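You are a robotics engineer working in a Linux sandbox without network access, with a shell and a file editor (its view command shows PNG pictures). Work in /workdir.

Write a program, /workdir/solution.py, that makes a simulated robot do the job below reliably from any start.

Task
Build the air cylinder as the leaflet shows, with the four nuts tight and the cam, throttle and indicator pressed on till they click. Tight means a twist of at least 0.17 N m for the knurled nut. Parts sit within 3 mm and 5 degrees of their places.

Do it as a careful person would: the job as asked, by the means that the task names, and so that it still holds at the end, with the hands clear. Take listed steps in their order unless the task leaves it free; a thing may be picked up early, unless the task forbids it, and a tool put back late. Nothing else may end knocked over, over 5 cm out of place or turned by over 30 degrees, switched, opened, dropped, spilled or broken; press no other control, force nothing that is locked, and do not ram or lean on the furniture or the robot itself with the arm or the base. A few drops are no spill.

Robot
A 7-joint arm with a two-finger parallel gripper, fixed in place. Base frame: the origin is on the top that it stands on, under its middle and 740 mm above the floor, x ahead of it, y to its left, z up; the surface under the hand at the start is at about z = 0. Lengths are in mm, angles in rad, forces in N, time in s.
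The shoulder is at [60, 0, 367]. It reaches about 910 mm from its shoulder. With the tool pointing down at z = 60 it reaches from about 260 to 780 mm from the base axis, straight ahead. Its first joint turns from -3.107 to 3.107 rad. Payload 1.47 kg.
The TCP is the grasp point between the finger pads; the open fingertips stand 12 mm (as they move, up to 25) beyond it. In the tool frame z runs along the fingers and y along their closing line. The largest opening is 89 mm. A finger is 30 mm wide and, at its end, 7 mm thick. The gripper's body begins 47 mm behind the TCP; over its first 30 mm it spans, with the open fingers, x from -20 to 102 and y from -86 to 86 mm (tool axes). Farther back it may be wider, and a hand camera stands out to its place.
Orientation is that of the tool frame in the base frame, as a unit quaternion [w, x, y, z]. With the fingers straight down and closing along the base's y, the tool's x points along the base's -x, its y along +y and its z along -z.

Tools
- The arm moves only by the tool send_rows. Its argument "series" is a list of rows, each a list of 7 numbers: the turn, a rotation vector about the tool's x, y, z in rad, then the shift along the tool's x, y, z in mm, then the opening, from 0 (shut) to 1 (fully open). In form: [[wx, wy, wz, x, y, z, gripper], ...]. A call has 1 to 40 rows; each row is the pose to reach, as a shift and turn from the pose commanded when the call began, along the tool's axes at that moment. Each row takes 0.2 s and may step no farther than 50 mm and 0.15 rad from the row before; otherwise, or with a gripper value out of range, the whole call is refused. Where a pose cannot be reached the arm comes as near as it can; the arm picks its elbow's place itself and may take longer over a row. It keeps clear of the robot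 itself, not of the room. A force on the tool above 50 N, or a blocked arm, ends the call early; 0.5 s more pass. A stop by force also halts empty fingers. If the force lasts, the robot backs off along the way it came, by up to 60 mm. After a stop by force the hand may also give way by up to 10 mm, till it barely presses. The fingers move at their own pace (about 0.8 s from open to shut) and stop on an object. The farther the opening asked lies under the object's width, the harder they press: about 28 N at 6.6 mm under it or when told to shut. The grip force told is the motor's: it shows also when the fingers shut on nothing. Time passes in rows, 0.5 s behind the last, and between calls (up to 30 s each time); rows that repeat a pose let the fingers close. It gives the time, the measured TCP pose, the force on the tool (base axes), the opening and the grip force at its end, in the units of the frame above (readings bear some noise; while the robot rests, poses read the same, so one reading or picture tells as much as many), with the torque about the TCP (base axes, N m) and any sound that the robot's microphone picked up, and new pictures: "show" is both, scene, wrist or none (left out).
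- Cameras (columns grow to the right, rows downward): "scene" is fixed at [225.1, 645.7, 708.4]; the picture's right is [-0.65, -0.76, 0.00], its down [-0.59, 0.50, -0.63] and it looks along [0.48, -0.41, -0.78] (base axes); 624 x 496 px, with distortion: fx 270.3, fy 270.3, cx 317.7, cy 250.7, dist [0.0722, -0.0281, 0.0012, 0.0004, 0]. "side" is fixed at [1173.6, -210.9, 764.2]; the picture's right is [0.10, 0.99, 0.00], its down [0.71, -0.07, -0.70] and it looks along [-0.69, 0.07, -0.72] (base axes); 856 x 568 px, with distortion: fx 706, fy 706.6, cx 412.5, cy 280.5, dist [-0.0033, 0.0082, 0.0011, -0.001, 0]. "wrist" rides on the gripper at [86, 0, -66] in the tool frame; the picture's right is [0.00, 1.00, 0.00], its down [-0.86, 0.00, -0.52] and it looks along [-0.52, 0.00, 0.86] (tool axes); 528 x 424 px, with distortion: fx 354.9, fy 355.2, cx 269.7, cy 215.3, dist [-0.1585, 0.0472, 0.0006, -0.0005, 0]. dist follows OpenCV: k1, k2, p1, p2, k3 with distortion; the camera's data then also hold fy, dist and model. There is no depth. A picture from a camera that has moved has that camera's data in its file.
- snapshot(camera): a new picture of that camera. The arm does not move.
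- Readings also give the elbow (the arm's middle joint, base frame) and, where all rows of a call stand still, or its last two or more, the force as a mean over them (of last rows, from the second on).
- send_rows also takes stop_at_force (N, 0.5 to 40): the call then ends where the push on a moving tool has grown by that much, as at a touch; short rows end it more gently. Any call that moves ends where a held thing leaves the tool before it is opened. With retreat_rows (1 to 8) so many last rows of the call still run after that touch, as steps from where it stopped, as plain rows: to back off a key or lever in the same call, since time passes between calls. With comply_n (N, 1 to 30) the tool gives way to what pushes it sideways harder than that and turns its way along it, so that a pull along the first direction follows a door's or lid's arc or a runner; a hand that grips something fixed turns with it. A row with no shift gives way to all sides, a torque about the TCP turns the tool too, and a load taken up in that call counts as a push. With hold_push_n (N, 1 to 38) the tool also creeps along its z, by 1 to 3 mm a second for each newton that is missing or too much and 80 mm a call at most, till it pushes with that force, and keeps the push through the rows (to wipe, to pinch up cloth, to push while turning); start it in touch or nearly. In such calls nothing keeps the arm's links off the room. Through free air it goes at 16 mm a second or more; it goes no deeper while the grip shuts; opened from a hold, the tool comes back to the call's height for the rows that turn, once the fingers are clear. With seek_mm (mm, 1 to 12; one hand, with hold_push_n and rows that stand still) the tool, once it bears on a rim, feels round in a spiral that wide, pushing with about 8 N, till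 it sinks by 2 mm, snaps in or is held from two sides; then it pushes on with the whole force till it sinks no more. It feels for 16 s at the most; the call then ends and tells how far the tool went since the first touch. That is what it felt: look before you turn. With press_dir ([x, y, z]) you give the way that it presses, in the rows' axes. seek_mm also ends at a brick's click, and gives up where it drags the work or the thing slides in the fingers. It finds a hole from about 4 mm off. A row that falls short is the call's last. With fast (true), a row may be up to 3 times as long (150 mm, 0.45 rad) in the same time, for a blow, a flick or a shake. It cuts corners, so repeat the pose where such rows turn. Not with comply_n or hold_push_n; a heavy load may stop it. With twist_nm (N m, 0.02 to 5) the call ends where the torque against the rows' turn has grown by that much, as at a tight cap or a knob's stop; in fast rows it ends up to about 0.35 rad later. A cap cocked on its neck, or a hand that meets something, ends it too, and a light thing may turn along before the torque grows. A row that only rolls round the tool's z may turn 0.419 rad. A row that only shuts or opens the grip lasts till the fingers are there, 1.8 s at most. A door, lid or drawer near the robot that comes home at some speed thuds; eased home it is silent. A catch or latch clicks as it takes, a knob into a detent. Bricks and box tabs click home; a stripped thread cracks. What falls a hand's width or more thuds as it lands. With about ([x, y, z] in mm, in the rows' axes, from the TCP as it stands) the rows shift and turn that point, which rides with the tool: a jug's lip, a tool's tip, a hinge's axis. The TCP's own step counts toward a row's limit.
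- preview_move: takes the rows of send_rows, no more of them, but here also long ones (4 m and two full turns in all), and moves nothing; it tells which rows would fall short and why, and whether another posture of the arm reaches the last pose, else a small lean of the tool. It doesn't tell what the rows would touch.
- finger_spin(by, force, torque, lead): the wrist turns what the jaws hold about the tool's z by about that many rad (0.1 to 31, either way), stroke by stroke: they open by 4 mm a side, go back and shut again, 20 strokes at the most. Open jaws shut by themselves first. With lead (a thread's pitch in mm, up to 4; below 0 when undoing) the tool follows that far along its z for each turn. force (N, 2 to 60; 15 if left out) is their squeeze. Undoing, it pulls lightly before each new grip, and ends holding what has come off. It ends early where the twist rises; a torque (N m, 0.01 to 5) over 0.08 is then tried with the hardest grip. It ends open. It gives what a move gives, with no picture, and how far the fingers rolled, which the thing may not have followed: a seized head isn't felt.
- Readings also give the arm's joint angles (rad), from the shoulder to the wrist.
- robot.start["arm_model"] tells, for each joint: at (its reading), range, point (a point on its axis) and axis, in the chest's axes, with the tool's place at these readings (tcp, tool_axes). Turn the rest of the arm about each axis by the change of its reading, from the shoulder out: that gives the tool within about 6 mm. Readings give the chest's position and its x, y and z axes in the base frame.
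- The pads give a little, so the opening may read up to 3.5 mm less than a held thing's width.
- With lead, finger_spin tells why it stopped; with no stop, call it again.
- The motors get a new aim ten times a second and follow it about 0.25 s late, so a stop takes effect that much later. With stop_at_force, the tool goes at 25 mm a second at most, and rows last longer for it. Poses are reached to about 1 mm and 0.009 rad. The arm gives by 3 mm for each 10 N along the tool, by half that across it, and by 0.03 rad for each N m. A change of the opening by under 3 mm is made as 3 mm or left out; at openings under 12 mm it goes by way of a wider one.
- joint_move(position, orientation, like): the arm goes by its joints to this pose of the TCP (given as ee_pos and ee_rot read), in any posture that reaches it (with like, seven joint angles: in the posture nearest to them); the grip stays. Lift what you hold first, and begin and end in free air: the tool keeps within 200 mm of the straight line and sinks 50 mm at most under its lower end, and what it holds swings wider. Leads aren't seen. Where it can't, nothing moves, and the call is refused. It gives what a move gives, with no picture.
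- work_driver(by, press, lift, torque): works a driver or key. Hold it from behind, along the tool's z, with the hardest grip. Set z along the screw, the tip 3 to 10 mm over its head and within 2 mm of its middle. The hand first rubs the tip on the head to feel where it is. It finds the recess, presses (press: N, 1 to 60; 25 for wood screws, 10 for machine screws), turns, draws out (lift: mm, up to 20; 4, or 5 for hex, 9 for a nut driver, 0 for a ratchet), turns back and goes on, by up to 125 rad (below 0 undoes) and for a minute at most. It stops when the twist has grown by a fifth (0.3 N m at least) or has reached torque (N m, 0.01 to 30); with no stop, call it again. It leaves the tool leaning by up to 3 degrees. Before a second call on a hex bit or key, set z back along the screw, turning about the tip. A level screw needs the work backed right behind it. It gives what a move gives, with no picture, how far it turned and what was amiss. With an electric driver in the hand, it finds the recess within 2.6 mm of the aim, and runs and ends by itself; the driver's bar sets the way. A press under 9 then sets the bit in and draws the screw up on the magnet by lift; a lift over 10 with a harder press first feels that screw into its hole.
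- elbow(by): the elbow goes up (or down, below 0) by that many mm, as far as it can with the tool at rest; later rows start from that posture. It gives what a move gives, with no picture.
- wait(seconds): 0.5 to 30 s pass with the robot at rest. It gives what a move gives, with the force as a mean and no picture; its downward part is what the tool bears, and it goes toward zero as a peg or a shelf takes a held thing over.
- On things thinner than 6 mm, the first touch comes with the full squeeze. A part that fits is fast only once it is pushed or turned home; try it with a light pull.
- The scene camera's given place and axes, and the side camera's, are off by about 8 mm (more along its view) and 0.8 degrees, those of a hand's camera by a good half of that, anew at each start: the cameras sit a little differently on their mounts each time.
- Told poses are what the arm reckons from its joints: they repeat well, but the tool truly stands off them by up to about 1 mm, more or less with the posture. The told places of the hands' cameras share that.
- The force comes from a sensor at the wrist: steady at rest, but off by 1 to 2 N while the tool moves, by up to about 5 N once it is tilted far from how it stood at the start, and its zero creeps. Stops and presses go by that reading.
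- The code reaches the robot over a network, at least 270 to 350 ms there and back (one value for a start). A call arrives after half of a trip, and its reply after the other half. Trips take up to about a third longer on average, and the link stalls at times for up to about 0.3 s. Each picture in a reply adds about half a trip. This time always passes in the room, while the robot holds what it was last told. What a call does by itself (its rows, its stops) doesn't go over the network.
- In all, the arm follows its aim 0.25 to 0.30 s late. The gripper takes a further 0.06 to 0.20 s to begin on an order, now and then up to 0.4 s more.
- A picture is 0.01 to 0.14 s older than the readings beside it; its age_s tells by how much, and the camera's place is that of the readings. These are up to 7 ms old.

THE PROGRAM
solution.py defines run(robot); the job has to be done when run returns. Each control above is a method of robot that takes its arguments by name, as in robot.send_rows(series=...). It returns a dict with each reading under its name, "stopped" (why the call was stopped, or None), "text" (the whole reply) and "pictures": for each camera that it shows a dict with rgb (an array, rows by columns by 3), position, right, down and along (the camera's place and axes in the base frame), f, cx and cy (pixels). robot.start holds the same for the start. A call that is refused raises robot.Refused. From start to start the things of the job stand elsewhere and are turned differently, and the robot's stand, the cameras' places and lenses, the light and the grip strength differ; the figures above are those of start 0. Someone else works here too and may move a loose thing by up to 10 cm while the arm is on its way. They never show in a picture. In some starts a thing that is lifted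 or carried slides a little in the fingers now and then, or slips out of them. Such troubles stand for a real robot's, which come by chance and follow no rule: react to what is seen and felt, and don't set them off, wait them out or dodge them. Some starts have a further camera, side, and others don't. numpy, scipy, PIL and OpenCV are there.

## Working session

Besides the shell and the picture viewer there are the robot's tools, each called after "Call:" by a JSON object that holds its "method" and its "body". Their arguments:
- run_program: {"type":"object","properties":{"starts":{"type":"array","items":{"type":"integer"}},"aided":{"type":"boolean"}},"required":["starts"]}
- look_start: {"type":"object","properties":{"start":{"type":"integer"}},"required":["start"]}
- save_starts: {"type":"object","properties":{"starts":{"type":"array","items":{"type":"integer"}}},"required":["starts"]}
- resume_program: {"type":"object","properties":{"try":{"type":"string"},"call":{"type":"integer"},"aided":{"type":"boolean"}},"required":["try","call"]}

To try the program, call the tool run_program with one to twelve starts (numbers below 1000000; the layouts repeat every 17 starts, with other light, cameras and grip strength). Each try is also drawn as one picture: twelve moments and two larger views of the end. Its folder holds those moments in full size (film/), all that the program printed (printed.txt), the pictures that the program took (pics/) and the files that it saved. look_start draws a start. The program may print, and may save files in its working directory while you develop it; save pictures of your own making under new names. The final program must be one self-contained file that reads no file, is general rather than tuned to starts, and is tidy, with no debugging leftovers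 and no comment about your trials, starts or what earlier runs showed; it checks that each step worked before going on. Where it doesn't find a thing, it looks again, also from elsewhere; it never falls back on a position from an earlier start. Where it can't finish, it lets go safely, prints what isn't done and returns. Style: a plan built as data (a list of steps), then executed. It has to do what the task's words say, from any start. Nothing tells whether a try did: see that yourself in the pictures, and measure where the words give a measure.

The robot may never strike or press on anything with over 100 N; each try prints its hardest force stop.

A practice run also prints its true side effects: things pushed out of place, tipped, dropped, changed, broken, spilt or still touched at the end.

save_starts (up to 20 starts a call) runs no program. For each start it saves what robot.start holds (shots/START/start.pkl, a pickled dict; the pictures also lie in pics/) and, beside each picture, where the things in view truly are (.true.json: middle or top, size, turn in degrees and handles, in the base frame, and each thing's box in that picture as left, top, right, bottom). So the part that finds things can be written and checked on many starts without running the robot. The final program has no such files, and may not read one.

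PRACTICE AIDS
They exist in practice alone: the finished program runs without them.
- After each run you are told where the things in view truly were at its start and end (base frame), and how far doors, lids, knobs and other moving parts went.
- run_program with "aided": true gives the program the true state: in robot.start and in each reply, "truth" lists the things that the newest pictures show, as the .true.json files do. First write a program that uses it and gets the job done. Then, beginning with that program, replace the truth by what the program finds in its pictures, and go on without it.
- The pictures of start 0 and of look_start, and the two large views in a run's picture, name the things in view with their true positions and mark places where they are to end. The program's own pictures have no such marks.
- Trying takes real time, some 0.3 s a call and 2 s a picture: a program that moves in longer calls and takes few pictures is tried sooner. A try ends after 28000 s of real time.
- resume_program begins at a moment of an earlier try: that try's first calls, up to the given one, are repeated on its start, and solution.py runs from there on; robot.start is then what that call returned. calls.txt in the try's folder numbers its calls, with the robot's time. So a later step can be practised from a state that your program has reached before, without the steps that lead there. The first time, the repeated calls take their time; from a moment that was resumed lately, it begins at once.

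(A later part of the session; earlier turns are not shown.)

```bash
cd /workdir; for r in 102 104 105 106 107 108; do echo == $r; grep -h -E "\] (XT|spin)" runs/018_start$r/printed.txt | sed -E 's/^\[[^]]*\] //; s/hand /h/g; s/ nut /n/g; s/\[\(\[.*//' | cut -c1-330; done
```

```text
== 102
XT (-28, 28) 0.16 3 0.12:- h57n58 M0.02 | 0.12:- h57n57 M0.05 | 0.12:S h50n50 M-0.06 
XT (28, -28) 0.16 3 0.12:- h57n58 M0.08 | 0.12:S h34n33 M-0.07 
XT (28, 28) 0.16 3 0.12:- h57n58 M0.03 | 0.12:- h57n58 M0.05 | 0.12:S h18n18 M-0.05 
XT (-28, -28) 0.16 3 0.12:- h57n57 M0.02 | 0.12:- h57n57 M0.06 | 0.12:S h12n12 M-0.07 
XT (-28, 28) 0.16 3 0.2:S h5n1 M-0.18 | 0.2:S h7n1 M-0.19 
XT (28, -28) 0.16 3 0.2:S h51n39 M-0.15 | 0.2:S h5n10 M-0.08 
XT (28, 28) 0.16 3 0.2:S h22n12 M-0.13 | 0.2:S h9n10 M-0.04 
XT (-28, -28) 0.16 3 0.2:S h18n16 M-0.11 | 0.2:S h27n10 M-0.16 
XT (-28, 28) 0.16 3 0.2:S h9n0 M-0.12 | 0.24:S h10n0 M-0.08 | 0.28:S h11n1 M0.0 | 0.4:- h57n0 M0.19 | -0.1:S h-0n0 M0.14 | -0.15:S h0n0 M0.08 | -0.2:S h-1n0 M0.17 | 0.2:S h11n0 M-0.08 | 0.2:S h9n0 M-0.13 
spin 0]] | fingers rolled: 0.017 | strokes: 2 | stopped: the twist at the wrist rose to the torque asked for [-0.05, 0.11, 0.02]
XT (28, -28) 0.16 3 0.2:S h2n1 M-0.12 | 9:S h5n3 M0.02 | 0.2:S h6n1 M-0.07 
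== 104
XT (-28, 28) 0.16 3 0.12:- h57n57 M-0.03 | 0.12:- h57n57 M-0.02 | 0.12:S h48n46 M-0.08 
XT (28, -28) 0.16 3 0.12:- h57n57 M0.0 | 0.12:S h53n53 M-0.12 
XT (28, 28) 0.16 3 0.12:- h57n57 M-0.02 | 0.12:- h57n57 M-0.01 | 0.12:S h23n23 M-0.09 
XT (-28, -28) 0.16 3 0.12:- h57n57 M-0.01 | 0.12:- h57n57 M0.04 | 0.12:S h11n8 M-0.06 
XT (-28, 28) 0.16 3 0.2:S h1n3 M-0.03 | 0.2:S h2n1 M-0.07 
XT (28, -28) 0.16 3 0.2:S h24n25 M-0.12 | 0.2:S h18n3 M-0.16 
XT (28, 28) 0.16 3 0.2:S h17n11 M-0.14 | 0.2:S h4n-6 M-0.12 
XT (-28, -28) 0.16 3 0.2:S h20n13 M-0.08 | 0.2:S h9n9 M-0.14 
XT (-28, 28) 0.16 3 0.2:S h1n0 M-0.03 | 0.24:S h2n0 M-0.09 | 0.28:S h4n0 M-0.07 | 0.4:- h57n1 M0.1 | -0.1:S h-1n-3 M0.23 | -0.15:S h-2n-3 M0.22 | -0.2:S h-8n-4 M0.2 | 0.2:S h22n1 M-0.14 | 0.2:S h1n0 M-0.14 
spin 0]] | fingers rolled: 0.436 | strokes: 2 | stopped: the twist at the wrist rose to the torque asked for [0.06, -0.07, -0.01]
XT (28, -28) 0.16 3 0.2:S h6n-1 M-0.06 | 9:S h3n12 M-0.01 | 0.2:S h2n4 M-0.1 
== 105
XT (-28, 28) 0.04 0 0.12:- h57n57 M0.0 | 0.12:- h57n57 M0.03 | 0.12:S h49n49 M-0.03 
XT (28, -28) 0.04 0 0.12:- h57n57 M0.04 | 0.12:S h45n44 M-0.04 
XT (28, 28) 0.04 0 0.12:- h57n58 M0.01 | 0.12:- h57n56 M0.01 | 0.12:S h22n21 M-0.06 
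XT (-28, -28) 0.04 0 0.12:- h57n57 M0.02 | 0.12:- h57n56 M0.05 | 0.12:S h8n8 M-0.05 
XT (-28, 28) 0.04 0 0.2:S h3n4 M-0.12 | 0.2:S h1n0 M-0.18 
XT (28, -28) 0.04 0 0.2:S h34n33 M-0.15 | 0.2:S h3n0 M-0.13 
XT (28, 28) 0.04 0 0.2:S h15n15 M-0.14 | 0.2:S h6n1 M-0.05 
XT (-28, -28) 0.04 0 0.2:S h18n17 M-0.07 | 0.2:S h4n0 M-0.08 
XT (-28, 28) 0.04 0 0.2:S h1n0 M-0.17 | 0.24:S h2n0 M-0.11 | 0.28:S h1n0 M-0.1 | 0.4:- h57n2 M0.05 | -0.1:S h-0n0 M0.1 | -0.15:S h-0n0 M0.15 | -0.2:S h-0n0 M0.19 | 0.2:S h1n-1 M-0.17 | 0.2:S h1n0 M-0.07 
spin 0]] | fingers rolled: 0.157 | strokes: 2 | stopped: the twist at the wrist rose to the torque asked for [-0.21, 0.05, 0.01]
XT (28, -28) 0.04 0 0.2:S h4n2 M-0.11 | 9:S h16n10 M0.01 | 0.2:S h1n-2 M-0.21 
== 106
XT (-28, 28) 0.08 0 0.12:- h57n57 M0.03 | 0.12:- h57n57 M0.04 | 0.12:S h42n42 M-0.03 
XT (28, -28) 0.08 0 0.12:- h57n57 M0.06 | 0.12:S h47n46 M-0.05 
XT (28, 28) 0.08 0 0.12:- h57n57 M0.05 | 0.12:- h57n58 M0.04 | 0.12:S h33n26 M-0.09 
XT (-28, -28) 0.08 0 0.12:- h57n58 M0.04 | 0.12:- h57n57 M0.07 | 0.12:S h8n7 M-0.05 
XT (-28, 28) 0.08 0 0.2:S h2n-4 M-0.11 | 0.2:S h15n0 M-0.13 
XT (28, -28) 0.08 0 0.2:S h30n30 M-0.12 | 0.2:S h2n4 M-0.06 
XT (28, 28) 0.08 0 0.2:S h12n7 M-0.13 | 0.2:S h12n0 M-0.08 
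XT (-28, -28) 0.08 0 0.2:S h22n23 M-0.1 | 0.2:S h14n0 M-0.12 
XT (-28, 28) 0.08 0 0.2:S h15n0 M-0.16 | 0.24:S h16n0 M-0.12 | 0.28:S h18n0 M-0.11 | 0.4:- h57n4 M0.22 | -0.1:S h-1n0 M0.25 | -0.15:S h-0n0 M0.26 | -0.2:S h-12n0 M0.17 | 0.2:S h3n0 M-0.16 | 0.2:S h1n0 M-0.16 
spin 0]] | fingers rolled: 0.017 | strokes: 2 | stopped: the twist at the wrist rose to the torque asked for [0.04, -0.19, 0.03]
XT (28, -28) 0.08 0 0.2:S h2n5 M-0.07 | 9:S h3n4 M0.03 | 0.2:S h3n0 M-0.19 
== 107
XT (-28, 28) 0.04 0 0.12:- h57n57 M-0.01 | 0.12:- h57n56 M0.01 | 0.12:- h57n54 M0.01 
XT (28, -28) 0.04 0 0.12:- h57n59 M0.02 | 0.12:- h57n59 M-0.02 | 0.12:S h45n46 M-0.01 
XT (28, 28) 0.04 0 0.12:- h57n57 M0.04 | 0.12:- h57n57 M0.02 | 0.12:S h17n17 M-0.04 
XT (-28, -28) 0.04 0 0.12:- h57n57 M0.01 | 0.12:- h57n52 M0.06 | 0.12:S h4n4 M-0.06 
XT (-28, 28) 0.04 0 0.2:- h57n57 M0.03 | 0.2:- h57n58 M0.11 | 0.2:S h12n10 M-0.01 | 0.2:S h5n0 M-0.08 
XT (28, -28) 0.04 0 0.2:S h12n0 M-0.07 | 0.2:S h13n1 M-0.05 
XT (28, 28) 0.04 0 0.2:S h23n18 M-0.06 | 0.2:S h33n8 M-0.01 
XT (-28, -28) 0.04 0 0.2:S h32n28 M-0.08 | 0.2:S h2n0 M-0.1 
XT (-28, 28) 0.04 0 0.2:S h11n5 M-0.08 | 0.24:S h17n6 M-0.03 | 0.28:S h22n2 M-0.03 | 0.4:- h57n4 M0.19 | -0.1:S h-6n0 M0.14 | -0.15:S h-8n0 M0.09 | -0.2:S h-10n0 M0.13 | 0.2:S h25n0 M-0.05 | 0.2:S h2n0 M-0.11 
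spin 0]] | fingers rolled: 0.017 | strokes: 2 | stopped: the twist at the wrist rose to the torque asked for [0.09, -0.05, 0.01]
XT (28, -28) 0.04 0 0.2:S h12n0 M-0.07 | 9:S h13n0 M0.01 | 0.2:S h13n0 M-0.1 
== 108
XT (-28, 28) 0.08 3 0.12:- h57n58 M0.02 | 0.12:- h57n57 M0.02 | 0.12:S h47n47 M-0.05 
XT (28, -28) 0.08 3 0.12:- h57n57 M0.03 | 0.12:S h53n47 M-0.05 
XT (28, 28) 0.08 3 0.12:- h57n57 M-0.02 | 0.12:- h57n56 M0.03 | 0.12:S h20n20 M-0.07 
XT (-28, -28) 0.08 3 0.12:- h57n58 M0.01 | 0.12:- h57n57 M0.04 | 0.12:S h15n15 M-0.07 
XT (-28, 28) 0.08 3 0.2:S h3n1 M-0.17 | 0.2:S h3n0 M-0.12 
XT (28, -28) 0.08 3 0.2:S h32n33 M-0.07 | 0.2:S h3n5 M-0.16 
XT (28, 28) 0.08 3 0.2:S h34n14 M-0.12 | 0.2:S h4n1 M-0.14 
XT (-28, -28) 0.08 3 0.2:S h18n16 M-0.15 | 0.2:S h23n5 M-0.06 
XT (-28, 28) 0.08 3 0.2:S h5n0 M-0.16 | 0.24:S h7n0 M-0.09 | 0.28:S h8n0 M-0.08 | 0.4:- h57n1 M0.1 | -0.1:S h-0n0 M0.04 | -0.15:S h-1n-1 M0.07 | -0.2:S h-0n-3 M0.1 | 0.2:S h3n0 M-0.14 | 0.2:S h2n0 M-0.12 
spin 0]] | fingers rolled: 0.017 | strokes: 2 | stopped: the twist at the wrist rose to the torque asked for [0.08, -0.02, 0.0]
XT (28, -28) 0.08 3 0.2:S h3n1 M-0.17 | 9:S h11n7 M0.0 | 0.2:S h10n0 M-0.1 
```

```bash
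cd /workdir && for r in runs/018_*; do [ -f $r/printed.txt ] || continue; echo == $r; grep -h -E "TROUBLE|MOVED|FOUND|FAILED|not in view|NO CLICK|axis" $r/printed.txt | sed -E "s/ rt=[0-9]*//; s/'size': \[[^]]*\], //; s/'//g" | cut -c1-150 | awk '{k=$0; sub(/^\[[^]]*\]/,"",k); k=substr(k,1,30); if(c[k]++<2) print}'; done
```

```text
== runs/018_start102
[93 t=181] MOVED {name: stop sleeve, centre: [571.0, -118.0, 10.0], yaw: -105.0, tilt: 0, foot_top_z: [0.0, 20.0]}
== runs/018_start104
== runs/018_start105
== runs/018_start106
[55 t=108] TROUBLE there is no clear way
[158 t=314] TROUBLE there is no clear way
[705 t=1409] MOVED {name: pressure indicator, centre: [415.0, -141.0, 8.0], yaw: -111.0, tilt: 90, foot_top_z: [-3.0, 19.0]}
[711 t=1424] TROUBLE the hand met something on its way to the indicator
[718 t=1438] TROUBLE the hand met something on its way to the indicator
[754 t=1506] FAILED indicator
== runs/018_start107
[745 t=1465] TROUBLE there is no clear way
== runs/018_start108
[112 t=228] TROUBLE the spring slipped out
[116 t=234] FOUND {name: return spring, centre: [598.0, 255.0, 22.0], yaw: -176.0, tilt: 0, foot_top_z: [0.0, 43.0]}
[145 t=292] TROUBLE there is no clear way
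[715 t=1396] TROUBLE the cam does not go in
[914 t=1746] TROUBLE the indicator does not go in
== runs/018_start109
[130 t=254] TROUBLE the cap slipped out
[134 t=260] FOUND {name: front cap, centre: [475.0, -404.0, 18.0], yaw: 128.0, tilt: 0, foot_top_z: [0.0, 35.0]}
[557 t=1092] MOVED {name: guide bush, centre: [444.0, -445.0, 12.0], yaw: -89.0, tilt: 0, foot_top_z: [0.0, 24.0]}
[569 t=1110] TROUBLE the bush slipped out
[573 t=1115] FOUND {name: guide bush, centre: [428.0, -440.0, 10.0], yaw: 5.0, tilt: 90, foot_top_z: [-3.0, 24.0]}
[573 t=1115] axis -174.29566338353618 Fit(x=array([0.42, 0.19, 0.1 ]), match=0.650998051961263, count=120)
[583 t=1143] MOVED {name: guide bush, centre: [359.0, -424.0, 10.0], yaw: -157.0, tilt: 90, foot_top_z: [-3.0, 24.0]}
[625 t=1243] FAILED bush
[638 t=1270] TROUBLE the cam slipped out
[642 t=1276] FOUND {name: trip cam, centre: [457.0, -140.0, 11.0], yaw: 47.0, tilt: 89, foot_top_z: [-5.0, 26.0]}
[642 t=1276] axis -132.1624914040956 Fit(x=array([-0.26,  1.42,  0.05]), match=0.6278367090706873, count=99)
[642 t=1276] TROUBLE there is no way to take the cam
== runs/018_start110
[762 t=1410] TROUBLE there is no way to take the throttle
[764 t=1415] TROUBLE there is no way to take the throttle
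[800 t=1481] FAILED throttle
[931 t=1685] TROUBLE the indicator does not go in
[1063 t=1890] TROUBLE the indicator does not go in
== runs/018_start111
[128 t=255] TROUBLE there is no clear way
== runs/018_start112
[544 t=1084] TROUBLE there is no clear way
[743 t=1428] FAILED throttle
[761 t=1464] MOVED {name: pressure indicator, centre: [397.0, -181.0, 8.0], yaw: -118.0, tilt: 90, foot_top_z: [-3.0, 19.0]}
[767 t=1480] TROUBLE the hand met something on its way to the indicator
[774 t=1492] TROUBLE the hand met something on its way to the indicator
[777 t=1496] MOVED {name: pressure indicator, centre: [398.0, -182.0, 8.0], yaw: -117.0, tilt: 90, foot_top_z: [-3.0, 19.0]}
[810 t=1559] FAILED indicator
== runs/018_start113
[136 t=276] TROUBLE there is no clear way
[317 t=692] MOVED {name: knurled nut, centre: [106.0, 191.0, 9.0], yaw: 130.0, tilt: 0, foot_top_z: [0.0, 17.0]}
[318 t=694] TROUBLE there is no way to take the nut
[320 t=701] TROUBLE there is no way to take the nut
[327 t=727] FAILED nut
[828 t=1568] TROUBLE the indicator does not go in
== runs/018_start114
[107 t=208] TROUBLE there is no clear way
[598 t=1238] TROUBLE there is no clear way
[605 t=1251] MOVED {name: air throttle, centre: [503.0, -18.0, 9.0], yaw: -177.0, tilt: 90, foot_top_z: [-3.0, 20.0]}
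[616 t=1271] MOVED {name: air throttle, centre: [506.0, -17.0, 8.0], yaw: -175.0, tilt: 90, foot_top_z: [-3.0, 20.0]}
[622 t=1282] TROUBLE the hand met something on its way to the throttle
[629 t=1295] TROUBLE the hand met something on its way to the throttle
[651 t=1336] FAILED throttle
[678 t=1388] FAILED indicator
```

```bash
cd /workdir && ls runs/018_start109 runs/018_start106; f(){ sed -E "s/ rt=[0-9]*//; s/'size': \[[^]]*\], //; s/'//g; s/Fit\(x=array//; s/match=(0\.[0-9]{2})[0-9]*/m\1/" | cut -c1-170; }; awk -F'[][ ]' '$2>=557' runs/018_start109/printed.txt | grep -v -E "seen|\] H " | f | head -48; tail -3 runs/018_start109/printed.txt | f
```

```text
runs/018_start106:
calls.txt
film
film.png
pics
printed.txt
rec.pkl
solution.py

runs/018_start109:
pics
printed.txt
rec.pkl
solution.py
[557 t=1092] MOVED {name: guide bush, centre: [444.0, -445.0, 12.0], yaw: -89.0, tilt: 0, foot_top_z: [0.0, 24.0]}
[558 t=1094] move bush [587.2   -0.86  39.16   0.     0.  ] [421.79  -0.8  155.16  -0.01   0.  ] True
[564 t=1103] low [-0.17 -0.08  0.  ] 0.605388523377094
[568 t=1108] held ([-0.05, -0.13,  0.  , -0.02]), m0.75, count=72) [0.76, 0.15, 0.13]
[569 t=1110] TROUBLE the bush slipped out
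[573 t=1115] FOUND {name: guide bush, centre: [428.0, -440.0, 10.0], yaw: 5.0, tilt: 90, foot_top_z: [-3.0, 24.0]}
[573 t=1115] axis -174.29566338353618 ([0.42, 0.19, 0.1 ]), m0.65, count=120)
[573 t=1115] move bush [569.76  -0.88  27.16   0.98   0.  ] [553.87  -0.85  27.16   0.51   0.  ] False
[579 t=1133] low [0.15 0.11 0.  ] 0.0022959951887425688
[581 t=1136] move bush [571.39  -0.88  27.16   0.94   0.  ] [553.87  -0.85  27.16   0.51   0.  ] False
[583 t=1143] MOVED {name: guide bush, centre: [359.0, -424.0, 10.0], yaw: -157.0, tilt: 90, foot_top_z: [-3.0, 24.0]}
[583 t=1143] move bush [508.72  -1.    28.58   1.13   1.05] [577.58  -0.84  32.08   0.    -0.52] False
[589 t=1157] low [-0.05 -1.01  0.03] 0.2430246577543371
[592 t=1162] move bush [516.8   -0.97  27.16   1.13   0.  ] [553.87  -0.85  27.16   0.51   0.  ] False
[598 t=1182] low [ 0.46  0.11 -0.  ] 0.1398160482190319
[600 t=1186] move bush [511.76  -0.99  28.58   1.15   1.05] [577.58  -0.84  32.08   0.    -0.52] False
[606 t=1200] low [-0.46 -0.31  0.03] 0.2282733169256472
[609 t=1204] move bush [512.52  -0.99  28.58   1.12   1.05] [577.58  -0.84  32.08   0.    -0.52] False
[615 t=1216] low [ 0.71 -0.48 -0.  ] 0.2129372615440219
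[617 t=1219] move bush [518.64  -0.97  27.16   1.16   0.  ] [553.87  -0.85  27.16   0.51   0.  ] False
[623 t=1239] low [-0.93 -0.43 -0.06] 0.18748448558689393
<run_path>.Trouble: the bush could not be fitted
[625 t=1243] FAILED bush
[625 t=1243] DONE bush [(base, [366.0, -292.0, 63.0], 0, [0.0, 126.0])]
[625 t=1243] move cam [157.15  -0.1   31.16   0.    -0.39] [379.53  -0.36  31.16   0.    -0.39] False
[631 t=1256] low [-0.41  0.23 -0.  ] 0.3738319476445516
[635 t=1261] held ([-0.04, -0.14,  0.08,  0.01]), m0.35, count=74) [0.36, 0.1, 0.09]
[638 t=1270] TROUBLE the cam slipped out
[642 t=1276] FOUND {name: trip cam, centre: [457.0, -140.0, 11.0], yaw: 47.0, tilt: 89, foot_top_z: [-5.0, 26.0]}
[642 t=1276] axis -132.1624914040956 ([-0.26,  1.42,  0.05]), m0.62, count=99)
[642 t=1276] TROUBLE there is no way to take the cam
<run_path>.Trouble: there is no way to take the cam
During handling of the above exception, another exception occurred:
    if _tm.time() - s.t0 > LIMIT_S or s.n > LIMIT_CALLS: raise Watchdog()
                                                         ^^^^^^^^^^^^^^^^
<run_path>.Watchdog
```

```bash
cd /workdir && f(){ sed -E "s/ rt=[0-9]*//; s/'size': \[[^]]*\], //; s/'//g; s/Fit\(x=array//; s/match=(0\.[0-9]{2})[0-9]*/m\1/" | cut -c1-150; }; echo 106; awk -F'[][ ]' '$2>=688 && $2<=706' runs/018_start106/printed.txt | f | head -14; echo 112;  awk -F'[][ ]' '$2>=625 && $2<=762' runs/018_start112/printed.txt | grep -E "move|MOVED|TROUBLE" | f | head -20; echo 114; awk -F'[][ ]' '$2>=585 && $2<=617' runs/018_start114/printed.txt | f | head -20; echo 108;  awk -F'[][ ]' '$2>=590 && $2<=750' runs/018_start108/printed.txt | f | awk '!/probe/ || NR%5==0'| head -30
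```

```text
106
[688 t=1378] move indicator [285.09  -0.13  27.19   0.03   0.  ] [373.5   -0.36  27.19   0.     0.  ] False
[690 t=1380] seen ([-1.34,  0.48,  0.02]), m0.75, count=114)
[694 t=1389] low [-0.3   0.14 -0.01] 0.7147585961126512
[694 t=1389] H [27.03  0.   19.05] [27.   -0.   19.19]
[698 t=1394] held ([-0.03, -0.1 ,  0.04,  0.01]), m0.65, count=68) [0.65, 0.28, 0.17]
[703 t=1405] move indicator [366.49  -0.36  31.33  -0.     0.79] [366.2   -0.82  71.77  -2.5   -0.79] True
[705 t=1409] MOVED {name: pressure indicator, centre: [415.0, -141.0, 8.0], yaw: -111.0, tilt: 90, foot_top_z: [-3.0, 19.0]}
[705 t=1409] seen ([-1.78,  0.62,  0.  ]), m0.34, count=132)
[705 t=1409] move indicator [380.35  -0.4   27.19   1.6    0.  ] [373.5   -0.36  27.19   0.     0.  ] False
112
[630 t=1235] move throttle [466.79  -0.54  26.75  -0.5    0.  ] [466.49  -0.54  26.75  -0.5    0.  ] False
[638 t=1250] move throttle [467.24  -0.53  26.75  -0.44   0.  ] [466.49  -0.54  26.75  -0.5    0.  ] False
[653 t=1275] move throttle [466.88  -0.54  26.75  -0.5    0.  ] [466.49  -0.54  26.75  -0.5    0.  ] False
[668 t=1300] move throttle [466.97  -0.54  26.75  -0.5    0.  ] [466.49  -0.54  26.75  -0.5    0.  ] False
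[683 t=1326] move throttle [466.6   -0.54  26.75  -0.5    0.  ] [466.49  -0.54  26.75  -0.5    0.  ] False
[698 t=1351] move throttle [466.09  -0.54  26.75  -0.5    0.  ] [466.49  -0.54  26.75  -0.5    0.  ] False
[713 t=1377] move throttle [467.1   -0.54  26.75  -0.5    0.  ] [466.49  -0.54  26.75  -0.5    0.  ] False
[728 t=1402] move throttle [466.91  -0.54  26.75  -0.51   0.  ] [466.49  -0.54  26.75  -0.5    0.  ] False
[743 t=1428] move indicator [252.39  -1.12  27.19  -0.6    0.  ] [373.5   -0.48  27.19   0.     0.  ] False
[759 t=1460] move indicator [366.49  -0.48  31.33  -0.     0.79] [382.78  -1.    71.77  -2.52  -0.79] True
[761 t=1464] MOVED {name: pressure indicator, centre: [397.0, -181.0, 8.0], yaw: -118.0, tilt: 90, foot_top_z: [-3.0, 19.0]}
[761 t=1464] move indicator [380.28  -0.51  27.19   1.6    0.  ] [373.5   -0.48  27.19   0.     0.  ] False
114
[585 t=1218] pressed 0.4413601349978933 [-0.8  0.1  1.4] [snap]
[588 t=1221] in None
[588 t=1221] DONE cam [(base, [405.0, -158.0, 63.0], 0, [0.0, 126.0]), (cam, [419.0, -163.0, 165.0], 0, [153.0, 176.0])]
[588 t=1221] move throttle [447.58  -0.05  26.75  -1.49   0.  ] [443.51  -0.06  26.75  -0.5    0.  ] False
[590 t=1225] seen ([ 0.16, -1.12,  0.01]), m0.65, count=114)
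[594 t=1234] low [ 0.26 -0.49 -0.  ] 0.5422700678260581
[594 t=1234] H [-27.83  -0.    17.73] [-28.    0.   18.2]
[598 t=1238] held ([ 0.01, -0.1 ,  0.  ,  0.01]), m0.54, count=79) [0.55, 0.19, 0.26]
[598 t=1238] TROUBLE there is no clear way
[603 t=1248] move throttle [448.63  -0.05  26.75  -1.48   0.  ] [443.51  -0.06  26.75  -0.5    0.  ] False
[605 t=1251] MOVED {name: air throttle, centre: [503.0, -18.0, 9.0], yaw: -177.0, tilt: 90, foot_top_z: [-3.0, 20.0]}
[605 t=1251] seen ([-2.45, -0.68, -0.01]), m0.35, count=137)
[605 t=1251] move throttle [423.5   -0.05  28.15   0.09   1.05] [314.38  -0.41  78.41  -2.53  -0.52] True
[607 t=1256] seen ([ 0.63,  0.35, -0.02]), m0.22, count=119)
[611 t=1265] low [0.21 1.06 0.07] 0.1124539333841075
[614 t=1270] move throttle [426.75  -0.04  29.58   0.07   0.92] [313.21  -0.42  75.73  -2.53  -0.65] True
[616 t=1271] MOVED {name: air throttle, centre: [506.0, -17.0, 8.0], yaw: -175.0, tilt: 90, foot_top_z: [-3.0, 20.0]}
[616 t=1271] seen ([ 3.06, -0.48, -0.01]), m0.24, count=121)
[616 t=1271] move throttle [432.    -0.04  28.15   0.12   1.05] [314.38  -0.41  78.41  -2.53  -0.52] True
108
[590 t=1212] in None
[590 t=1212] DONE bush [(base, [483.0, 248.0, 63.0], 0, [0.0, 126.0]), (bush, [484.0, 263.0, 128.0], 0, [116.0, 140.0])]
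[590 t=1212] move cam [336.1    0.02  28.16   0.     0.  ] [498.37   0.56 182.16  -0.66   0.  ] True
[592 t=1215] seen ([-0.69, -0.08,  0.  ]), m0.64, count=103)
[596 t=1224] low [ 0.32 -0.26 -0.  ] 0.44143680690490095
[596 t=1224] H [-0.05  0.   28.7 ] [ 0.    0.   28.16]
[600 t=1229] held ([-0.03,  0.14, -0.23, -0.03]), m0.43, count=73) [0.43, 0.2, 0.17]
[603 t=1237] held ([-0.06, -0.  , -0.13, -0.03]), m0.59, count=73) [0.59, 0.22, 0.23]
[603 t=1237] base ([-0.06,  0.12,  0.  ]), m0.70, count=228)
[605 t=1241] probe [0. 0.] [  0.97   0.15 161.3 ] [-0.31  0.07  0.3 ]
[620 t=1262] probe [-0.5 -0.9] [ -0.01  -0.43 161.1 ] [-0.04  0.4   0.5 ]
[635 t=1283] probe [0. 2.] [  0.04   2.03 162.2 ] [-0.07 -0.31  0.7 ]
[650 t=1304] probe [-1.  -1.7] [ -1.03  -1.22 161.7 ] [0.29 0.13 0.  ]
[665 t=1326] probe [2.8 1. ] [  3.02   0.39 162.8 ] [-0.09 -0.11  0.8 ]
[680 t=1347] probe [-1.5  2.6] [ -0.67   2.35 162.7 ] [-0.17 -0.32  0.6 ]
[695 t=1368] probe [-2.3 -1.9] [ -2.47  -2.6  163.  ] [-0.17 -0.32  0.7 ]
[710 t=1389] probe [ 2.3 -1.9] [  2.48  -1.92 162.7 ] [-0.08 -0.21  0.8 ]
[715 t=1396] TROUBLE the cam does not go in
[720 t=1409] move cam [335.06   0.02  28.16   0.     0.  ] [498.39   0.56 182.16  -0.66   0.  ] True
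[722 t=1411] seen ([-0.4 ,  0.01,  0.  ]), m0.71, count=102)
[726 t=1420] low [ 0.46 -0.28 -0.  ] 0.3937873840332031
[726 t=1420] H [ 0.37  0.   28.5 ] [ 0.    0.   28.16]
[730 t=1426] held ([-0.02,  0.16, -0.19, -0.02]), m0.39, count=73) [0.4, 0.18, 0.15]
[733 t=1433] held ([-0.01, -0.32,  8.73, -0.04]), m0.44, count=79) [0.27, 0.22, 0.44]
[733 t=1433] base ([0.02, 0.07, 0.  ]), m0.68, count=228)
[735 t=1438] probe [0. 0.] [  0.07   0.5  154.09] [ 0.02 -0.2   0.7 ]
[739 t=1446] touch 1.2413601349978478 [-0.4 -0.7 -0.5]
[740 t=1451] pressed -0.05863986500213514 [-0.4 -1.2  0.1] [snap]
[743 t=1453] in None
[743 t=1453] DONE cam [(base, [483.0, 248.0, 63.0], 0, [0.0, 126.0]), (cam, [484.0, 263.0, 165.0], 0, [153.0, 176.0])]
```

```bash
cd /workdir && ls && wc -l src/*.py dev/*.py && cat mk.sh && cat src/p1_geom.py src/p2_shape.py
```

```text
dev
mk.sh
pics
runs
shots
solution.py
src
start0
tab.py
v
   106 src/p1_geom.py
   170 src/p2_shape.py
   115 src/p3_view.py
    30 src/p4_find.py
   131 src/p5_arm.py
   325 src/p6_plan.py
   381 src/p7_job.py
    84 dev/c1_geom.py
   244 dev/c2_shape.py
   105 dev/c4_arm.py
    11 dev/dump.py
    22 dev/e1.py
    60 dev/e2.py
    46 dev/e3.py
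   102 dev/e4.py
   113 dev/e5.py
   158 dev/e6.py
   175 dev/e7.py
    16 dev/e8.py
    36 dev/exp1.py
    30 dev/g1.py
    30 dev/g2.py
    42 dev/g3.py
    43 dev/h_rec.py
    30 dev/ikfit.py
   433 dev/lib0.py
    11 dev/mont.py
    15 dev/rv.py
    60 dev/stub.py
    41 dev/tplan.py
    75 dev/x_lib.py
   111 dev/x_vis.py
  3351 total
#!/bin/sh
cat src/p1_geom.py src/p2_shape.py src/p3_view.py src/p4_find.py src/p5_arm.py src/p6_plan.py src/p7_job.py dev/h_rec.py > /tmp/sol.py; echo >> /tmp/sol.py; cat "$@" >> /tmp/sol.py; cp /tmp/sol.py solution.py; python -c "import solution"
"""Builds the air cylinder of the leaflet, guided by the wrist camera and the force sensor.

Lengths are in mm, angles in rad, forces in N and twists in N m. A pose is a 4 x 4 matrix in the
robot's base frame. A part's own frame has its origin in the middle of its foot and z along its axis.
"""
import functools
import itertools
import math
from dataclasses import dataclass, replace

import cv2
import numpy as np
from scipy.optimize import least_squares
from scipy.spatial.transform import Rotation

# ---------------------------------------------------------------- poses

UP = np.array([0.0, 0.0, 1.0])
QUARTER = math.pi / 2


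def unit(v):
    v = np.asarray(v, float)
    return v / np.linalg.norm(v)


def wrap(angle):
    return (angle + math.pi) % math.tau - math.pi


def heading(v):
    return math.atan2(v[1], v[0])


def toward(angle):
    return np.array([math.cos(angle), math.sin(angle), 0.0])


def apart(a, b):
    """The level distance between two points."""
    return math.hypot(a[0] - b[0], a[1] - b[1])


def frame(at=(0, 0, 0), turn=(0, 0, 0)):
    """A pose from a place and a rotation vector or matrix."""
    pose = np.eye(4)
    turn = np.array(turn, float)
    pose[:3, :3] = turn if turn.ndim == 2 else cv2.Rodrigues(turn)[0]
    pose[:3, 3] = at
    return pose


def twist(x):
    return frame(x[:3], x[3:6])


def planar(x, y, yaw=0.0, z=0.0):
    return frame((x, y, z), (0, 0, yaw))


def inverse(pose):
    back = pose[:3, :3].T
    return frame(-back @ pose[:3, 3], back)


def apply(pose, points):
    return np.asarray(points, float) @ pose[:3, :3].T + pose[:3, 3]


def rotvec(pose):
    return Rotation.from_matrix(pose[:3, :3]).as_rotvec()


def squared_up(columns):
    return Rotation.from_matrix(np.column_stack(columns)).as_matrix()


def shifted(pose, by):
    return frame(by) @ pose


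def raised(pose, by):
    return shifted(pose, UP * by)


def blend(a, b, share):
    step = inverse(a) @ b
    return a @ frame(step[:3, 3] * share, rotvec(step) * share)


def tilt_of(pose):
    return math.acos(np.clip(pose[2, 2], -1, 1))


def hand_pose(at, yaw, pitch=0.0):
    """Fingers down, camera side towards yaw; a positive pitch raises the camera side."""
    x = toward(yaw) * math.cos(pitch) + UP * math.sin(pitch)
    z = toward(yaw) * math.sin(pitch) - UP * math.cos(pitch)
    return frame(at, np.column_stack([x, np.cross(z, x), z]))


def yaw_and_pitch(pose):
    yaw = heading(pose[:3, 1]) + QUARTER
    return wrap(yaw), math.atan2(pose[:3, 2] @ toward(yaw), -pose[2, 2])


# ---------------------------------------------------------------- shapes

def circle(x, y, z, r, count):
    a = np.linspace(0, math.tau, count, endpoint=False)
    return np.c_[x + r * np.cos(a), y + r * np.sin(a), z + 0 * a]


class Shape:
    """The edges of a thing that show in pictures, and the solids that it is made of."""

    def __init__(self, rings=(), walls=(), lines=(), cylinders=(), boxes=()):
        self.cylinders = np.reshape(cylinders, (-1, 5)).astype(float)  # x, y, z0, z1, r
        self.boxes = np.reshape(boxes, (-1, 3, 2)).astype(float)       # low and high of x, y, z
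        self.hulls = [np.vstack([circle(x, y, z, r, 16) for z in (z0, z1)]) for x, y, z0, z1, r in self.cylinders]
        self.hulls += [np.array(list(itertools.product(*box))) for box in self.boxes]
        self.corners = np.vstack(self.hulls)
        points, tangents = [np.zeros((0, 3))], [np.zeros((0, 3))]
        for x, y, z, r in rings:
            points.append(circle(x, y, z, r, int(10 + 2 * r)))
            tangents.append(np.cross(UP, points[-1] - (x, y, z)) / r)
        for a, b in np.array(lines, float):
            count = int(3 + min(np.linalg.norm(b - a) / 5, 25))
            points.append(np.linspace(a, b, count + 2)[1:-1])
            tangents.append(np.tile(unit(b - a), (count, 1)))
        levels = [(x, y, z, r, side) for x, y, z0, z1, r in walls for side in (-1, 1)
                  for z in np.linspace(z0, z1, int(5 + (z1 - z0) / 6))[1:-1]]
        self.levels = np.reshape(levels, (-1, 5))
        self.points = np.vstack(points)
        self.tangents = np.vstack(tangents + [np.tile(UP, (len(levels), 1))])

    def edges(self, eye):
        """Points on the edges, with the outlines of round walls as seen from eye."""
        x, y, z, r, side = self.levels.T
        dx, dy = eye[0] - x, eye[1] - y
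        a = np.arctan2(dy, dx) + side * np.arccos(r / np.maximum(np.hypot(dx, dy), r))
        return np.vstack([self.points, np.c_[x + r * np.cos(a), y + r * np.sin(a), z]])

    def hides(self, eye, points, grow):
        """Which points lie behind the solids, these grown by a margin."""
        ray = points - eye
        ray[np.abs(ray) < 1e-9] = 1e-9
        hidden = np.zeros(len(points), bool)
        for x, y, z0, z1, r in self.cylinders:
            off = eye[:2] - (x, y)
            a, b = (ray[:, :2] ** 2).sum(1), ray[:, :2] @ off
            root = np.sqrt(np.maximum(b * b - a * (off @ off - (r + grow) ** 2), 0))
            ends = (np.array([[z0 - grow], [z1 + grow]]) - eye[2]) / ray[:, 2]
            hidden |= (np.maximum(np.maximum((-b - root) / a, ends.min(0)), 0)
                       < np.minimum(np.minimum((root - b) / a, ends.max(0)), 1))
        for box in self.boxes:
            ends = ((box + (-grow, grow)).T - eye)[:, None] / ray
            hidden |= np.maximum(ends.min(0).max(1), 0) < np.minimum(ends.max(0).min(1), 1)
        return hidden


def rectangle(x0, x1, y0, y1, z):
    corners = [(x0, y0, z), (x1, y0, z), (x1, y1, z), (x0, y1, z)]
    return list(zip(corners, corners[1:] + corners[:1]))


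def turned(steps, rings=()):
    """A turned part from its steps (z0, z1, radius) and further rings (z, radius)."""
    rings = [(z, r) for z0, z1, r in steps for z in (z0, z1)] + list(rings)
    steps = [(0, 0, *step) for step in steps]
    return Shape(rings=[(0, 0, z, r) for z, r in rings], walls=steps, cylinders=steps)


# In the frame of the cylinder's base, z is the cylinder's axis and the ports lie towards -y.
AXIS = (0, 0)
RODS = [(-28, 28), (28, -28), (28, 28), (-28, -28)]
THROTTLE_PORT, INDICATOR_PORT = (-22, -62), (22, -62)
PORTS = [THROTTLE_PORT, INDICATOR_PORT]
BLOCK_TOP, PORT_TOP, ROD_TOP = 29, 46, 126

BASE = Shape(
    rings=[(*port, PORT_TOP, 8) for port in PORTS] + [(*rod, ROD_TOP, 2.2) for rod in RODS]
    + [(*THROTTLE_PORT, PORT_TOP, 4.8), (*INDICATOR_PORT, PORT_TOP, 3.8), (*AXIS, 32.6, 19.3)],
    walls=[(*rod, BLOCK_TOP, 113, 2.7) for rod in RODS] + [(*port, BLOCK_TOP, 41, 8.5) for port in PORTS],
    lines=rectangle(-54.5, 54.5, -84.5, 54.5, 7.6) + rectangle(-38, 38, -78, 38, 27.8),
    cylinders=[(*rod, BLOCK_TOP, ROD_TOP, 2.8) for rod in RODS]
    + [(*port, BLOCK_TOP, PORT_TOP, 8) for port in PORTS] + [(*AXIS, BLOCK_TOP, 32.6, 19.3)],
    boxes=[(-54.5, 54.5, -84.5, 54.5, 0, 7.6), (-38, 38, -78, 38, 7.6, 27.8)])

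CAP = Shape(
    rings=[(*AXIS, 35, 14), (*AXIS, 35, 8.3), (*AXIS, 19, 14)] + [(*rod, 19, 3.65) for rod in RODS],
    walls=[(*AXIS, 19, 35, 14)],
    lines=rectangle(-38, 38, -38, 38, 5) + rectangle(-38, 38, -38, 38, 19),
    cylinders=[(*AXIS, 19, 35, 14), (*AXIS, 0, 5, 19.5)], boxes=[(-38, 38, -38, 38, 5, 19)])

HOLDER = Shape(lines=rectangle(-45, 45, -16, 16, 18) + rectangle(-45, 45, -16, 16, 0),
               boxes=[(-45, 45, -16, 16, 0, 18)])

# The leaflet stands on its x axis and leans back along y; the wall is behind it.
LEAFLET = Shape(boxes=[(-212, 212, 15 * k, 195, 0, 30 * (k + 1)) for k in range(9)] + [(-1200, 1200, 195, 900, 0, 900)])

# The robot stands on a plate that overhangs a round pedestal.
PEDESTAL = Shape(cylinders=[(0, 0, 0, 70, 112), (60, 0, 100, 370, 62)])
PLATE = Shape(boxes=[(-135, 135, -140, 220, 68, 100)])


@dataclass(frozen=True)
class Grip:
    station: float          # the place on the part's axis that comes between the pads
    width: float
    square: bool = False    # the pads lie on flats


@dataclass(frozen=True)
class Kind:
    shape: Shape
    height: float
    tilts: tuple = (0,)     # the tilts of its axis at which it can rest, in degrees
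    grips: tuple = ()
    tips: float = None      # where the fingertips are when it is set in place from straight above

    def resting(self, at, yaw, tilt):
        """Its pose when it rests on the level of at, with its middle above at and leaning towards yaw."""
        pose = planar(0, 0, yaw) @ frame(turn=(0, tilt, 0))
        x, y, _ = apply(pose, UP * self.height / 2)
        return shifted(pose, np.subtract(at, (x, y, apply(pose, self.shape.corners)[:, 2].min())))


KINDS = {
    "base": Kind(BASE, ROD_TOP),
    "holder": Kind(HOLDER, 18),
    "barrel": Kind(turned([(0, 70, 23.5)], [(70, 20)]), 70, (0, 90), (Grip(40, 47), Grip(55, 47)), 48),
    "piston": Kind(turned([(0, 16, 19.5), (16, 118, 5), (118, 126.7, 3.4)]), 128, (0, 98.3),
                   (Grip(50, 10), Grip(75, 10), Grip(105, 10)), 92),
    "sleeve": Kind(turned([(0, 20, 10)], [(20, 5.7)]), 20, (0, 90), (Grip(11, 20),), 7),
    "spring": Kind(turned([(1, 42, 17.6)], [(42, 15.6)]), 43, (0, 90), (Grip(24, 36),), 26),
    "cap": Kind(CAP, 35, (0, 90, 180), (Grip(14, 76, True), Grip(31, 28)), 8),
    "nut": Kind(turned([(0, 5.2, 6.3), (5.2, 17, 10.9)], [(17, 3.5)]), 17, (0, 47, 90, 180), (Grip(11, 22),), 7),
    "bush": Kind(turned([(0, 14, 7.85), (14, 24, 11)], [(24, 5.5)]), 24, (0, 77, 90, 180), (Grip(19, 22),), 14),
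    "cam": Kind(turned([(0, 14, 11), (14, 23, 6)]), 23, (0, 90, 180), (Grip(9, 22),), 3),
    "throttle": Kind(turned([(0, 13.5, 4), (13.5, 35.4, 8.55), (40.7, 48, 5.9)]), 48, (90,), (Grip(28, 17),)),
    "indicator": Kind(turned([(0, 13.2, 2.9), (13.2, 33.4, 8), (33.4, 36.7, 6.5)], [(41, 2.3)]), 41, (90,),
                      (Grip(27, 16),)),
}

MAX_GAP = 88.9


def fingertips(gap):
    """How far the fingertips stand beyond the TCP; the jaws swing on 55 mm links."""
    return math.sqrt(55 ** 2 - (gap / 2 - 9) ** 2) - 29.8


def finger_boxes(gap, tip):
    layers = [(16, 7, 0, 40), (11, 13, 6, 45), (14, 19, 38, 55), (10, 44, 52, 80)]
    return [(-wide, wide, *sorted((side * gap / 2, side * (gap / 2 + thick))), tip - top, tip - foot)
            for wide, thick, foot, top in layers for side in (-1, 1)]


@functools.cache
def hand_points(gap, shut_to=None):
    """Points on the hand and its camera; with shut_to the fingers are as long as they get in shutting."""
    boxes = finger_boxes(gap, fingertips(gap if shut_to is None else shut_to)) + [
        (-22, 22, -55, 55, -77, -47), (-31, 31, -55, 55, -120, -77), (-41, 41, -50, 50, -160, -120),
        (-57, -30, -22, 22, -128, -78), (68, 117, -28, 28, -110, -55), (35, 80, -10, 10, -138, -95),
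        (-46, 46, -46, 46, -295, -160)]
    points = []
    for box in np.reshape(boxes, (-1, 3, 2)).astype(float):
        grid = np.array(list(itertools.product(*(np.linspace(a, b, int((b - a) / 8) + 2) for a, b in box))))
        points.append(grid[np.isin(grid[:, 0], box[0]) | (grid[:, 2] == box[2, 1])])
    return np.vstack(points)


EMPTY_HAND = np.vstack([hand_points(gap) for gap in (0, 45, MAX_GAP)])
```

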